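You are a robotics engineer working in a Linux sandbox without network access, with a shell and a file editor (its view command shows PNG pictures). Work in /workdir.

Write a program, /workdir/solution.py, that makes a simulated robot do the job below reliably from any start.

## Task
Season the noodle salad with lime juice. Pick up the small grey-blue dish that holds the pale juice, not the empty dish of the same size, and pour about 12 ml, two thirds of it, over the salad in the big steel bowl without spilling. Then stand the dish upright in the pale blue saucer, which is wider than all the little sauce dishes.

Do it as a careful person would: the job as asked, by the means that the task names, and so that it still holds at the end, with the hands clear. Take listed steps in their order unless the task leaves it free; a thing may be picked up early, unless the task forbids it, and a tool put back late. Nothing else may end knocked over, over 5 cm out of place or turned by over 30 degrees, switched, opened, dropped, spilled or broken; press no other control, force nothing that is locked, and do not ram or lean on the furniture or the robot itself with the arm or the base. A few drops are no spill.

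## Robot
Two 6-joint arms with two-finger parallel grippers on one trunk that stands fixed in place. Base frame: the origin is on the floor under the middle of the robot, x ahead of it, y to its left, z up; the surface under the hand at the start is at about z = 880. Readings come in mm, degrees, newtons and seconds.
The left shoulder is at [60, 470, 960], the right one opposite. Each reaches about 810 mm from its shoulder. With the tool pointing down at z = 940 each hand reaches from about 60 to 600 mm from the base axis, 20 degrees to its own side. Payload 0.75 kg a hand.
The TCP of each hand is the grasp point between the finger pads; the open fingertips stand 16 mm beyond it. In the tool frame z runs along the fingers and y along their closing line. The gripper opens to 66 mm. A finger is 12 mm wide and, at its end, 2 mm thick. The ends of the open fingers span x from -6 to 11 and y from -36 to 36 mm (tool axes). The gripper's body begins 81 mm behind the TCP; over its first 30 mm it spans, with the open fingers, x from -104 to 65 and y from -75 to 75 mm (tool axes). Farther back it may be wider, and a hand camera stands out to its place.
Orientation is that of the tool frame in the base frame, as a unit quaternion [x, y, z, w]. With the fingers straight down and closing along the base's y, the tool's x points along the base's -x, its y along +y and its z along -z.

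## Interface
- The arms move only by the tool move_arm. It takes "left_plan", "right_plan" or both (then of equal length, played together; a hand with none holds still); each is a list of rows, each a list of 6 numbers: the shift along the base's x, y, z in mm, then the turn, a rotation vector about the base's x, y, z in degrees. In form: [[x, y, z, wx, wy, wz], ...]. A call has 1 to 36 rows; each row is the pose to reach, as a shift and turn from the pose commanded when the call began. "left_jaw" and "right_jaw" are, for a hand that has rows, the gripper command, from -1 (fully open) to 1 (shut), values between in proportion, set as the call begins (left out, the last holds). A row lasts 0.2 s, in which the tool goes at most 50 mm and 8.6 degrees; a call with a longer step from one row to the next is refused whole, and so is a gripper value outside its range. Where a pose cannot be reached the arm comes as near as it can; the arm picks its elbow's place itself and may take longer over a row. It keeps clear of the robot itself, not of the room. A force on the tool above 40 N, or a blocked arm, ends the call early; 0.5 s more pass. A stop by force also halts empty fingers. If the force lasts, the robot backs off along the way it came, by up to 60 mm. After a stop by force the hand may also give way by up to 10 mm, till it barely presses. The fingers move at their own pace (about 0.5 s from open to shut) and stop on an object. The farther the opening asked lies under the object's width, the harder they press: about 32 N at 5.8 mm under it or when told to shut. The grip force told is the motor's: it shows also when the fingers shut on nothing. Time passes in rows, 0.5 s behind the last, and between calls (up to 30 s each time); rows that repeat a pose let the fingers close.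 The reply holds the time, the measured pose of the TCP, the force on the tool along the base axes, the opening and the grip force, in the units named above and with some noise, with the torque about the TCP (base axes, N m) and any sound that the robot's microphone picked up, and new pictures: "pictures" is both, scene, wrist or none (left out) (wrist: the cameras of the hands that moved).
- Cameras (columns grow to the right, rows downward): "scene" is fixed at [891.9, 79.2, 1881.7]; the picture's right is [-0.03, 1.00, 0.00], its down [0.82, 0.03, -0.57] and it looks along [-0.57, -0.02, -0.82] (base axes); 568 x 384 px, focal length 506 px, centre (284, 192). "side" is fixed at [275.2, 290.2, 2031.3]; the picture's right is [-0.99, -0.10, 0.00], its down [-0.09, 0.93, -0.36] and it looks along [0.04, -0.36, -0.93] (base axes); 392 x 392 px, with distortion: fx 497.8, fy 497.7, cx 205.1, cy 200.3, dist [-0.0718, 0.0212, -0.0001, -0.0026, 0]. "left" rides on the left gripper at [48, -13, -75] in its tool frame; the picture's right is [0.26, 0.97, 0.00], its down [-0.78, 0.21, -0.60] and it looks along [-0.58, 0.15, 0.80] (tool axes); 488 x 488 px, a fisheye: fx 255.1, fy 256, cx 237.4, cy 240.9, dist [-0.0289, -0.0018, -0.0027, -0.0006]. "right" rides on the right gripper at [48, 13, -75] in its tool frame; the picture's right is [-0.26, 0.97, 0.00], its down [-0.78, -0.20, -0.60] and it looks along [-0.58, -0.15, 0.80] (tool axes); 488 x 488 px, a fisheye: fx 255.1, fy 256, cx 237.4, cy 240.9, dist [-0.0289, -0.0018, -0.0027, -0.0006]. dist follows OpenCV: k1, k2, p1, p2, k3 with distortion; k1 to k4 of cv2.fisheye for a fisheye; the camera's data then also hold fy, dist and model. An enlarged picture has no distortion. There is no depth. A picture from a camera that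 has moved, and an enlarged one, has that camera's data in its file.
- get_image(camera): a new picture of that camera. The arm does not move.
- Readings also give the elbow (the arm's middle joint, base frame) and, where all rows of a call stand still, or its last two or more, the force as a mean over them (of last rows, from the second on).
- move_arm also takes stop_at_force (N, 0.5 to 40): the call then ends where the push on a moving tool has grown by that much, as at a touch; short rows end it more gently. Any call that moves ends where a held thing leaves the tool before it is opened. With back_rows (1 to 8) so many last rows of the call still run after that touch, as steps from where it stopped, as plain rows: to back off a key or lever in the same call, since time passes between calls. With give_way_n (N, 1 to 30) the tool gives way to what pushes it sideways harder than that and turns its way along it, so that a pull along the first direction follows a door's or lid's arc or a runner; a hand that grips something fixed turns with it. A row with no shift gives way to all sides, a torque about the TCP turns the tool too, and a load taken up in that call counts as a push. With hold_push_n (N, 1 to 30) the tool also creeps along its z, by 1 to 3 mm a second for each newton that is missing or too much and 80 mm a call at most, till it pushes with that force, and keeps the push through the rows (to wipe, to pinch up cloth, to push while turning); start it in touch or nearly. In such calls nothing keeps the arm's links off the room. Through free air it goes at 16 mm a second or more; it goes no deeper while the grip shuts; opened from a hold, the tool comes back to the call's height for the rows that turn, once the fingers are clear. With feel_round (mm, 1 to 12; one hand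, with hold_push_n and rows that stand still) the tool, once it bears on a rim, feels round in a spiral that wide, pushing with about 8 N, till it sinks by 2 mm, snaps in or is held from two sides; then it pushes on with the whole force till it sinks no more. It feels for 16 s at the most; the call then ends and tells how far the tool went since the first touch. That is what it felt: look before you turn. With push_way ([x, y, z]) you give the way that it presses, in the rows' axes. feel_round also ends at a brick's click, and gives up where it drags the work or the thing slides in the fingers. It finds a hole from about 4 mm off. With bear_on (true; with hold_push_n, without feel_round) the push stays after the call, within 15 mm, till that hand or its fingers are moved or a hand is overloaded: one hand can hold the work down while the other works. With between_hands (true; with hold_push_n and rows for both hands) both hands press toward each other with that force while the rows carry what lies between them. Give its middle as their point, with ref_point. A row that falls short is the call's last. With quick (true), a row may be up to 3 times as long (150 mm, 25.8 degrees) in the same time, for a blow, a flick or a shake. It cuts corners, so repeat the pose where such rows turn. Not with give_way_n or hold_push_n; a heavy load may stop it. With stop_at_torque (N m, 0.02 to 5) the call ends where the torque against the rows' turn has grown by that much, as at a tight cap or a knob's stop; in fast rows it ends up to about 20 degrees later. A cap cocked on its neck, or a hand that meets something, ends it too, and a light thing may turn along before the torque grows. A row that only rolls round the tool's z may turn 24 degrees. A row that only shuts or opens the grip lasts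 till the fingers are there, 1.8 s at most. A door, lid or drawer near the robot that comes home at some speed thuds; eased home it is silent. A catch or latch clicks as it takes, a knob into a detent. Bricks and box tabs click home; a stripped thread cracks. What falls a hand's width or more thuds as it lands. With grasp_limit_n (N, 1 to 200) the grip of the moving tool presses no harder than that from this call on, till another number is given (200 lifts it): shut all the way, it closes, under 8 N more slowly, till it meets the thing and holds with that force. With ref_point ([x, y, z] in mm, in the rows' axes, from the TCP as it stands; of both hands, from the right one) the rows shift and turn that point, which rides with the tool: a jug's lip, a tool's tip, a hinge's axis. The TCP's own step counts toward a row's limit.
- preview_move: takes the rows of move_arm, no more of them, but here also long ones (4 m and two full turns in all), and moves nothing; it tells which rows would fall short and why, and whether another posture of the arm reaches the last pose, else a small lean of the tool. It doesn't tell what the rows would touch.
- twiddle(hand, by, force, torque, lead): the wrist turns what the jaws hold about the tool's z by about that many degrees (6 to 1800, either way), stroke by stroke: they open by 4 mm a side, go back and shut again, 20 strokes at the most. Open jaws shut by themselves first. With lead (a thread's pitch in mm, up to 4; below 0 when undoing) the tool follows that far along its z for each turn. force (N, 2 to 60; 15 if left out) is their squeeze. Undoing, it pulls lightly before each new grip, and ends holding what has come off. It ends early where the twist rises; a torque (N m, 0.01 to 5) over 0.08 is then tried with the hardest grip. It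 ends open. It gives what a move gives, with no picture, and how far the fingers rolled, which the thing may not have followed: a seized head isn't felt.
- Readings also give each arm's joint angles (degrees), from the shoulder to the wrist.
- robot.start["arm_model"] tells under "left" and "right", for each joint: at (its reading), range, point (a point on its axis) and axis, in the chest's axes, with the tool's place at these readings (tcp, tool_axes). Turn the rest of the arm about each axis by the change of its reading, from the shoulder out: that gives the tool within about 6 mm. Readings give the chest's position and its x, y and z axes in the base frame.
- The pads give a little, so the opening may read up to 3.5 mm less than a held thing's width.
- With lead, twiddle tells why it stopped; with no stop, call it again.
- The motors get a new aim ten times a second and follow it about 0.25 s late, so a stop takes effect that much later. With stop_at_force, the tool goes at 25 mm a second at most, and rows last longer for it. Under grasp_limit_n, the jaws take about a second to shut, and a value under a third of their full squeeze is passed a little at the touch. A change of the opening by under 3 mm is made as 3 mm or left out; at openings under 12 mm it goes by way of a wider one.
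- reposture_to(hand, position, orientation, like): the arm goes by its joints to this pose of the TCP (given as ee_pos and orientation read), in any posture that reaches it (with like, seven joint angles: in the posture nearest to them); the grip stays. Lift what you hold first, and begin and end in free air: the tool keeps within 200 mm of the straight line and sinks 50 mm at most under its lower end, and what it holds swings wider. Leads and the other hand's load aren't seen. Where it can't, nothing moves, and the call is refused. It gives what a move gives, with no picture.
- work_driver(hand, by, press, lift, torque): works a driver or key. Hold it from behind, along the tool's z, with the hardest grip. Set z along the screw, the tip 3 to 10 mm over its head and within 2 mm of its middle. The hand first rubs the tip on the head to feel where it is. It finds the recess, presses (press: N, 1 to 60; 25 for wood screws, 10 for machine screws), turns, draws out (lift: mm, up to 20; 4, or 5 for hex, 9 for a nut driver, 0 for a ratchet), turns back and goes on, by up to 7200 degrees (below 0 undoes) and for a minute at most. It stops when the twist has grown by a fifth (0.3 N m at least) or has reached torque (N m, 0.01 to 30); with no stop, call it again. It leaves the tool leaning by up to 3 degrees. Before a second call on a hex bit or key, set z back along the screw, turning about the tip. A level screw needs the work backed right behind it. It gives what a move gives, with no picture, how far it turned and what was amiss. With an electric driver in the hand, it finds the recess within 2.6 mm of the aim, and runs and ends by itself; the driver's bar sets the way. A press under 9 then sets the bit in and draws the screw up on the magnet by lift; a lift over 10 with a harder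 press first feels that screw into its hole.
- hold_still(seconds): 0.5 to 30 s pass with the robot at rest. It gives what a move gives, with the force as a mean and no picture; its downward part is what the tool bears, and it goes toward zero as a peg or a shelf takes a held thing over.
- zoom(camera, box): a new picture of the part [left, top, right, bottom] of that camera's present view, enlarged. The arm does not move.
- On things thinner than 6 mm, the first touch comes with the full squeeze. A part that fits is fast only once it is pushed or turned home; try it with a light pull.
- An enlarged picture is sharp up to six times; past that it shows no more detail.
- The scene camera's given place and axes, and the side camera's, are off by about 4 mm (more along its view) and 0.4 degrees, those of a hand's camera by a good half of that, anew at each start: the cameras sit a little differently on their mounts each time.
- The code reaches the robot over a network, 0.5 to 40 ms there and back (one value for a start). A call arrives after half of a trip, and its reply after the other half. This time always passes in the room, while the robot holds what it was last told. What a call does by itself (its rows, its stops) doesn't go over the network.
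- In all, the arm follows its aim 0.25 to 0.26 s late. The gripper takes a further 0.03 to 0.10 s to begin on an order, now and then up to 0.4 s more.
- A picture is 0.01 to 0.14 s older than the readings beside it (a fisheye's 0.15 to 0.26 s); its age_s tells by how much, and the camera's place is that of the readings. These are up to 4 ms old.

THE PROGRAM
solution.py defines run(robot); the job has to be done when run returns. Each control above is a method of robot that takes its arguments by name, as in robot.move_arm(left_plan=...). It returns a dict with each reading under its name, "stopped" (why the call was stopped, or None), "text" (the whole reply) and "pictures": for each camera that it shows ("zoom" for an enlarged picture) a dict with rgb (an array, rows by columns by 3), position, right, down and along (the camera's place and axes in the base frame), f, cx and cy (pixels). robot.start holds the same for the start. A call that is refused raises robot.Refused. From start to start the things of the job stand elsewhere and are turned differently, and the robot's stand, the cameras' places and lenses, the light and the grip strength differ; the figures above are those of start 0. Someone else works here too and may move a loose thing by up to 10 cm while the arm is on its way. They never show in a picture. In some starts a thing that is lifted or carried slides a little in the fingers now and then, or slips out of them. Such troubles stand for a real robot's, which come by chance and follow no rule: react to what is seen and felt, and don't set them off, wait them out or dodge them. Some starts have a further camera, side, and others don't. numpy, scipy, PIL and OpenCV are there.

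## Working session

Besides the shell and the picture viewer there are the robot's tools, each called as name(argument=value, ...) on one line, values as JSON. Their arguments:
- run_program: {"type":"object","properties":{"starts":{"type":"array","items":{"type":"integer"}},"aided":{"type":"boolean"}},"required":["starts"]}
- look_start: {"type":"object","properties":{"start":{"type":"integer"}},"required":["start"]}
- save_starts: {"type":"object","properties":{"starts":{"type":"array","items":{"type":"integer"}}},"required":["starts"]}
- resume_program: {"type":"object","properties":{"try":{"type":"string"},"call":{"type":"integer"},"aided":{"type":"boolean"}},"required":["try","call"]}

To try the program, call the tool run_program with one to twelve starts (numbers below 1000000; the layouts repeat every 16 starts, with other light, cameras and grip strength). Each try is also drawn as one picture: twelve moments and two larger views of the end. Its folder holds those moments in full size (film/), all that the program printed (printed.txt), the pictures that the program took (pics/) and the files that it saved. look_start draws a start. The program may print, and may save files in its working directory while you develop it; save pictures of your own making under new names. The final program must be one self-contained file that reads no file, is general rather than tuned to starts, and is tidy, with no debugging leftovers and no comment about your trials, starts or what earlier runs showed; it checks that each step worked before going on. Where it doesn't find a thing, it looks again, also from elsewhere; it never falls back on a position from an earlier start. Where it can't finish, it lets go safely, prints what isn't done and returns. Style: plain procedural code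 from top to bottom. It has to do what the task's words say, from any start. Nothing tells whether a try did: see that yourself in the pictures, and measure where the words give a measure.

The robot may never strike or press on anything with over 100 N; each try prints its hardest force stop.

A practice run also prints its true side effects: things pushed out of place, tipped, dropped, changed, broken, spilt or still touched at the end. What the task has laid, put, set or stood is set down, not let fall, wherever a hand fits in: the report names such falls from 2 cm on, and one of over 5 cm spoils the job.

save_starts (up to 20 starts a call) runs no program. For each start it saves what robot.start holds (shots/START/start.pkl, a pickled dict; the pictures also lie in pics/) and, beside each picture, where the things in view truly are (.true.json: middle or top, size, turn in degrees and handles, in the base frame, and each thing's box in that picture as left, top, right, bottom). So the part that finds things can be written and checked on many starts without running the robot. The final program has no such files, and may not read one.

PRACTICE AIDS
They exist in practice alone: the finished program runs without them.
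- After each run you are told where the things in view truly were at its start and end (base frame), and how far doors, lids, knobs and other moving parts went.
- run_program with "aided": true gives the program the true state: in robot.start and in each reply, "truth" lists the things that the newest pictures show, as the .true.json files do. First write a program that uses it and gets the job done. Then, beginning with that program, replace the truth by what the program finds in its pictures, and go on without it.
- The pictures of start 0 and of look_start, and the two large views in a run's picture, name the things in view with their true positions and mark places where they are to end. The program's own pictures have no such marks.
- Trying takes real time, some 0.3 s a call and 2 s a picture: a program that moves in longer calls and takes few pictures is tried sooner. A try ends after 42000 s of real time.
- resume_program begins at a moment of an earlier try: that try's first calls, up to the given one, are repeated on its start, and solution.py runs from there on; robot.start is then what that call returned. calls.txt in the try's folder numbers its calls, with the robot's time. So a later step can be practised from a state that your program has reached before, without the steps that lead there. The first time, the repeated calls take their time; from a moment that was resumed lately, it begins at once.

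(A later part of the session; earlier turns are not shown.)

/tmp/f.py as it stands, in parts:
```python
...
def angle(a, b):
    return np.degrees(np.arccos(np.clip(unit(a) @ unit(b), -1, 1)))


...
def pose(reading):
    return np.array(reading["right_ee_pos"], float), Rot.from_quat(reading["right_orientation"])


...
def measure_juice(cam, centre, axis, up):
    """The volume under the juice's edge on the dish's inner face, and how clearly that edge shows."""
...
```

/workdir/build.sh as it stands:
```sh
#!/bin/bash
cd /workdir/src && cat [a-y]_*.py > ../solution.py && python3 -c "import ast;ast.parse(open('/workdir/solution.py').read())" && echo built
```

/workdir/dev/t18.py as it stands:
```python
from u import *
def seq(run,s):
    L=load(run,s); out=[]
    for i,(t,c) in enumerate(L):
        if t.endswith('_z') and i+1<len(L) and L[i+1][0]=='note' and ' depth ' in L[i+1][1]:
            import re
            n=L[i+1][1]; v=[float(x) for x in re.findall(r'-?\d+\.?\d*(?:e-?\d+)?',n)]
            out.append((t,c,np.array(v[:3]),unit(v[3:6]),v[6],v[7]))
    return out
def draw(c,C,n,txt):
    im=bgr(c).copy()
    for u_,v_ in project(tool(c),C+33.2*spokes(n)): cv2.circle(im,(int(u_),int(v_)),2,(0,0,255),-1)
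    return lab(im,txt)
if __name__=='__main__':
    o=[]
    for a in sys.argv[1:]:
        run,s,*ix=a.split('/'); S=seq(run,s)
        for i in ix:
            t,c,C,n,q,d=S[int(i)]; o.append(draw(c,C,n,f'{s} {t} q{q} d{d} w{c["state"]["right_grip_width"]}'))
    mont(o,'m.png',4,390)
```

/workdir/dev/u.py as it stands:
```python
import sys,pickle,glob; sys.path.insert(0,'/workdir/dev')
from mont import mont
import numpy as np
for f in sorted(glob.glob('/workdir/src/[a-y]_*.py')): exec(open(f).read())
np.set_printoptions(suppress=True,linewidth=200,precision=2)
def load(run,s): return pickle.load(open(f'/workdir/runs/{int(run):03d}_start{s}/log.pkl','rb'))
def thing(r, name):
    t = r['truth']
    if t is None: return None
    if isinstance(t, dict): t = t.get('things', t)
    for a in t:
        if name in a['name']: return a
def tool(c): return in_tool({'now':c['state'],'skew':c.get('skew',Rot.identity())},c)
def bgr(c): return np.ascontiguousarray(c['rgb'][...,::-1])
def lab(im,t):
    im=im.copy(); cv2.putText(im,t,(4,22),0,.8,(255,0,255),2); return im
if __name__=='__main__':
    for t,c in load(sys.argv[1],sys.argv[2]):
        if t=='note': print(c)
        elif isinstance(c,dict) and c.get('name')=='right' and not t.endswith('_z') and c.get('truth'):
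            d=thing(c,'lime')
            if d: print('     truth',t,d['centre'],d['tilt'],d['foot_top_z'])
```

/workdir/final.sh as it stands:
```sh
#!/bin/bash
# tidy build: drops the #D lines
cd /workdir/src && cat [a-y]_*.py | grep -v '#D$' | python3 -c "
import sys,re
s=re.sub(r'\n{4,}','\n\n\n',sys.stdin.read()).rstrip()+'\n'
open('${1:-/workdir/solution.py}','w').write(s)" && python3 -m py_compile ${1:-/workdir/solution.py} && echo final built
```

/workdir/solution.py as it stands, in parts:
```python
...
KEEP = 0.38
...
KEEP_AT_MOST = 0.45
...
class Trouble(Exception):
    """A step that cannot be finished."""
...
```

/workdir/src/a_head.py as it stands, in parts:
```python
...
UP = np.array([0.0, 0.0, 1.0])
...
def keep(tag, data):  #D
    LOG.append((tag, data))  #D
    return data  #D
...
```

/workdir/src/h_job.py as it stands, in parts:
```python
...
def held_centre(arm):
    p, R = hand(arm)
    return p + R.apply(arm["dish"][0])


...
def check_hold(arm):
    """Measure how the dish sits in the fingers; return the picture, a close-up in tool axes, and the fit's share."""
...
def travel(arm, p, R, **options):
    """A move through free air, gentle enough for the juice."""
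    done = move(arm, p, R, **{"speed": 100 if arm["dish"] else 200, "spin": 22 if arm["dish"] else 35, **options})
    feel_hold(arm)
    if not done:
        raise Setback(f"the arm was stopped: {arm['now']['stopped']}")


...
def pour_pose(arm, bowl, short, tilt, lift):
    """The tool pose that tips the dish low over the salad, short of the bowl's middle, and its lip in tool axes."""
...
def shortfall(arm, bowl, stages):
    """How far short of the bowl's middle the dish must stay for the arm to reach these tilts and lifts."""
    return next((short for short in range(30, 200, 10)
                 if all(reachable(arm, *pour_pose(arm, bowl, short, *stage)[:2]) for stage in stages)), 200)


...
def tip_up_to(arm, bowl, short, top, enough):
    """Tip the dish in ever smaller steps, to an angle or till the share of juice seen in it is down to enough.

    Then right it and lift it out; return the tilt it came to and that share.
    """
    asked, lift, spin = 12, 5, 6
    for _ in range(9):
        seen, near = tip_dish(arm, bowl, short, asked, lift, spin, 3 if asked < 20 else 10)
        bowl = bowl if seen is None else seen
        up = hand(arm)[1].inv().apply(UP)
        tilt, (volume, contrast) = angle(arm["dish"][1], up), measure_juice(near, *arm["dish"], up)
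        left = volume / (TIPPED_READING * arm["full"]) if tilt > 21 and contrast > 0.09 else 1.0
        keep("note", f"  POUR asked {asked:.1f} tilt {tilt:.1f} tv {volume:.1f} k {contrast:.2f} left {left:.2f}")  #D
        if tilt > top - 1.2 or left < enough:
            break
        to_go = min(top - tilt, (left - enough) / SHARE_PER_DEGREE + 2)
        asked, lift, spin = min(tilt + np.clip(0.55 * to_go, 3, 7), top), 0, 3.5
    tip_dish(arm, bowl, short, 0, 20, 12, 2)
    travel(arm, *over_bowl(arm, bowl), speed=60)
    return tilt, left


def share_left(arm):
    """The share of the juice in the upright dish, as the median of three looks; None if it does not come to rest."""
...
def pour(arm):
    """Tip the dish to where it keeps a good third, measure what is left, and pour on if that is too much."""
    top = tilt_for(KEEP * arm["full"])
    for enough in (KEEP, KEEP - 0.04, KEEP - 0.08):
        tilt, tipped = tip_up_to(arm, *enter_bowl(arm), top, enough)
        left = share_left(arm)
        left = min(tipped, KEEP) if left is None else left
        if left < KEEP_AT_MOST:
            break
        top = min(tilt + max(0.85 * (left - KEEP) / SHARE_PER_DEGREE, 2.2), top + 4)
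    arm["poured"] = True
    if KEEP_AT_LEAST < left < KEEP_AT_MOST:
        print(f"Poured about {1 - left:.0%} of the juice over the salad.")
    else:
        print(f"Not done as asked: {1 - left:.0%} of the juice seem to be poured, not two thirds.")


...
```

View /workdir/dev/m.png

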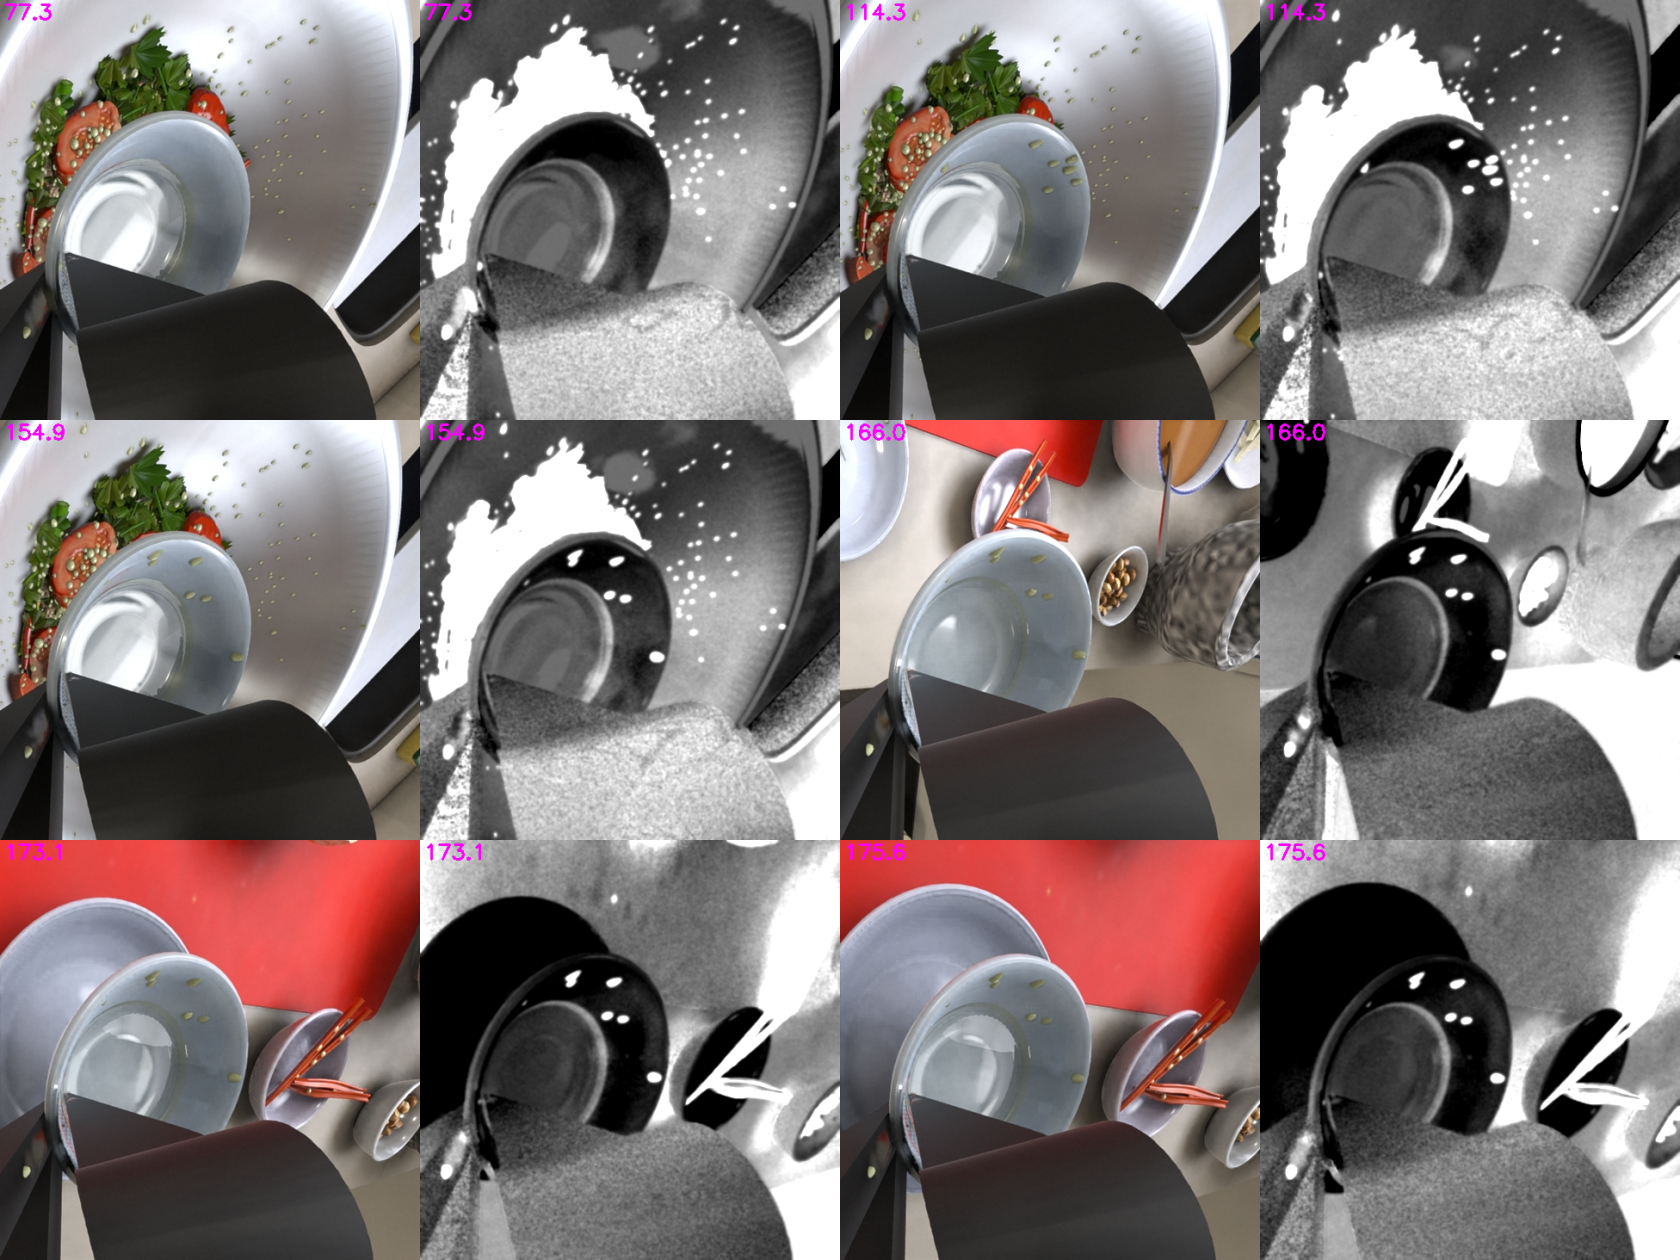

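```bash
cd /workdir/dev; python3 - <<'E'
from t18 import *
import re
rows=[]
for run in (15,16,17,18,19,21,22):
    for d in sorted(glob.glob(f'/workdir/runs/{run:03d}_start*')):
        s=int(d.split('start')[1]); L=load(run,s); S=seq(run,s); N=[c for t,c in L if t=='note']
        lf=[n for n in N if 'LEFT' in n]; en=[n for n in N if ' END ' in n]
        li=[i for i,x in enumerate(S) if x[0]=='left_z']
        if len(lf)!=1 or not en or not li: continue
        e=[[float(a) for a in re.search(r'juice \[([\d.]+), ([\d.]+)',n).groups()] for n in en]
        if max(k for v,k in e)>.06 or min(v for v,k in e)<4: continue
        def tl(x): return angle((x[1]['skew']*pose(x[1]['state'])[1]).apply(x[3]),UP)
        x=max([x for x in S[:li[0]] if x[0]=='tip_z'],key=tl); R=x[1]['skew']*pose(x[1]['state'])[1]
        tv=measure_juice(tool(x[1]),x[2],x[3],R.inv().apply(UP))[0]
        v=np.median([float(a) for a in re.findall(r'[\d.]+',lf[0])[:3]])
        if v>5: rows.append((np.mean([v for v,k in e]),v,tv/.6,tl(x)))
A=np.array(rows); print(len(A),'means',A.mean(0),'sd',A.std(0))
for name,p in (('upright',A[:,1]),('tipped',A[:,2]),('mean',A[:,1:3].mean(1))):
    print(name,'bias',(p-A[:,0]).mean().round(2),'sd',(p-A[:,0]).std().round(2),'corr',np.corrcoef(p,A[:,0])[0,1].round(2))
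print(A[np.argsort(-A[:,0])][:8]); print(A[np.argsort(-A[:,1])][:6])
E
cat ../src/z_x8.py | head -30
```

```text
50 means [ 7.52  7.93  8.13 33.32] sd [0.6  0.79 0.93 0.54]
upright bias 0.42 sd 0.65 corr 0.59
tipped bias 0.61 sd 0.64 corr 0.73
mean bias 0.52 sd 0.49 corr 0.76
[[ 9.37  9.7  10.34 32.84]
 [ 9.36  8.1  10.62 33.59]
 [ 8.33  8.5   8.35 33.22]
 [ 8.32  9.2   9.33 32.88]
 [ 8.27  8.2   8.27 32.35]
 [ 8.27  8.6   9.33 33.54]
 [ 8.19  9.    8.85 33.22]
 [ 8.18  9.    8.79 33.45]]
[[ 9.37  9.7  10.34 32.84]
 [ 7.76  9.6  10.24 34.59]
 [ 8.12  9.2   8.78 32.75]
 [ 8.32  9.2   9.33 32.88]
 [ 7.6   9.1   8.42 33.51]
 [ 7.31  9.1   8.62 33.26]]


RING = 48
def ring_pose(arm, bowl, least, phase, tilt, lift=0):
    short, ahead = RING * np.cos(np.radians(phase)), RING * np.sin(np.radians(phase)) - 6
    return pour_pose(arm, bowl, max(short, least), ahead, tilt, lift)

def sense(arm, bowl, tilt, lift):
    cam = mask_held(arm, check_hold(arm, "tip")[0])
    centre, axis, share = fit_rim(cam, BOWL, bowl, UP, (10, 6, 3, 2, 1.2) if lift else (6, 3, 2, 1.2))
    keep("note", f"  bowl {centre.round(1)} tilt {angle(axis, UP):.1f} q {share:.2f}")
    seen, trust = None, 0.5 if tilt else 1.0
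    if share > 0.3 and angle(axis, UP) < 5.5 and np.linalg.norm(centre - bowl) < 18:
        seen = bowl + trust * (level_by(arm, centre, axis, trust) - bowl)
    keep("note", f"  POUR asked {tilt:.1f} tilt {angle(hand(arm)[1].apply(arm['dish'][1]), UP):.1f}")
    return bowl if seen is None else seen, angle(hand(arm)[1].apply(arm["dish"][1]), UP)

def leg(arm, bowl, least, ph0, ph1, t0, t1):
    path = []
    for s in np.arange(1, 21) / 20:
        e = 0.5 - 0.5 * np.cos(np.pi * s)
        k = 0.5 - 0.5 * np.cos(np.pi * min(s / 0.7, 1))
        p, R, _ = ring_pose(arm, bowl, least, ph0 + e * (ph1 - ph0), t0 + k * (t1 - t0))
        path.append((p, arm["skew"].inv() * R))
    follow(arm, path, 1)
    r = arm["now"]
    keep("note", f"t {r['time_s']} leg {ph1} err {np.round(pose_gap(*pose(r), *path[-1]), 1)} F {r['right_ft_force']} w {r['right_grip_width']} {r['stopped'] or ''}")
    feel_hold(arm)

def pour(arm):
```

```bash
cd /workdir; cp -r src src_old7; python3 - <<'E'
h=open('src/h_job.py').read()
h=h.replace('''    Then right it and lift it out; return the tilt it came to and that share.
''','''    Then right it and lift it out; return the tilt it came to and that share, or None if it was not made out.
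''')
h=h.replace('''    travel(arm, *over_bowl(arm, bowl), speed=60)
    return tilt, left
''','''    travel(arm, *over_bowl(arm, bowl), speed=60)
    return tilt, left if left < 1 else None
''')
h=h.replace('''        left = share_left(arm)
        left = min(tipped, KEEP) if left is None else left
        if left < KEEP_AT_MOST:
            break
''','''        readings = [share for share in (tipped, share_left(arm)) if share is not None]
        if not readings:
            raise Trouble("the juice left in the dish could not be made out")
        left = np.mean(readings)
        if left < KEEP_AT_MOST:
            break
''')
open('src/h_job.py','w').write(h)
E
cat > src/z_x9.py <<'E'


MODE = {}
def over_bowl(arm, bowl, attempt=0):
    lift = 43 + POUR_DEPTH
    return pour_pose(arm, bowl, max(shortfall(arm, bowl, [(0, lift)]), 70) + 35 * attempt, 0, lift)[:2]

_tip_up_to = tip_up_to
def tip_up_to(arm, bowl, short, top, enough):
    if MODE.pop("touch", None):
        for lift in (-30, -44, -52):
            travel(arm, *pour_pose(arm, bowl, short, 0, lift)[:2], speed=15)
            check_hold(arm)
            keep("note", f"  TOUCH {lift} foot {held_centre(arm)[2] - 25.7 - bowl[2]:.1f}")
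        travel(arm, *pour_pose(arm, bowl, short, 0, 20)[:2], speed=30)
        check_hold(arm)
    return _tip_up_to(arm, bowl, short, top, enough)

_run = run
def run(robot):
    global POUR_DEPTH
    x = round(next(t for t in robot.start["truth"] if "lime" in t["name"] and "dish" in t["name"])["centre"][0])
    near = lambda xs: any(abs(x - a) <= 1 for a in xs)
    POUR_DEPTH = -12 if near((327, 329, 396, 335)) else 5
    MODE["touch"] = near((464, 405, 351))
    print("mode", x, POUR_DEPTH, MODE)
    _run(robot)
E
./build.sh; cat src/z_x9.py >> solution.py; python3 -m py_compile solution.py; cd dev; python3 - <<'E'
from t18 import *
L=load(17,52); print(type(L[0][1]['truth']), [ (t['name'],t.get('centre')) for t in L[0][1]['truth'] if 'lime' in t['name']])
for run,s in ((15,24),(17,54)):
    o=[]
    for t,c,C,n,q,dep in seq(run,s):
        if t!='tip_z': continue
        R=c['skew']*pose(c['state'])[1]; v,k=measure_juice(tool(c),C,n,R.inv().apply(UP)); o.append(f'{angle(R.apply(n),UP):.0f}:{v:.1f}'+('' if k>.09 else '?'))
    print(run,s,*o)
E
```

```text
built
<class 'list'> [('grey-blue dish of lime juice', [351.0, -346.0, 893.0])]
15 24 1:20.1? 12:18.6 18:17.7? 24:11.1 31:9.2 33:6.6 1:9.8? 0:9.1? 12:4.5 18:6.0 25:6.2 31:5.8 34:6.2 36:4.9 1:7.6?
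17 54 2:21.7? 0:20.8? 12:19.1? 18:17.1? 25:9.5 30:7.1 33:5.7 2:9.7? 0:9.7? 11:5.5 18:5.2 24:5.2 31:4.8 34:4.9 36:4.3 2:4.6?
```

```bash
cd /workdir; python3 - <<'E'
s=open('src/z_x9.py').read()
s=s.replace("    global POUR_DEPTH\n","    global POUR_DEPTH\n    if not robot.start.get(\"truth\"):\n        return _run(robot)\n")
open('src/z_x9.py','w').write(s)
E
./build.sh; cat src/z_x9.py >> solution.py; python3 -m py_compile solution.py
```

```text
built
```

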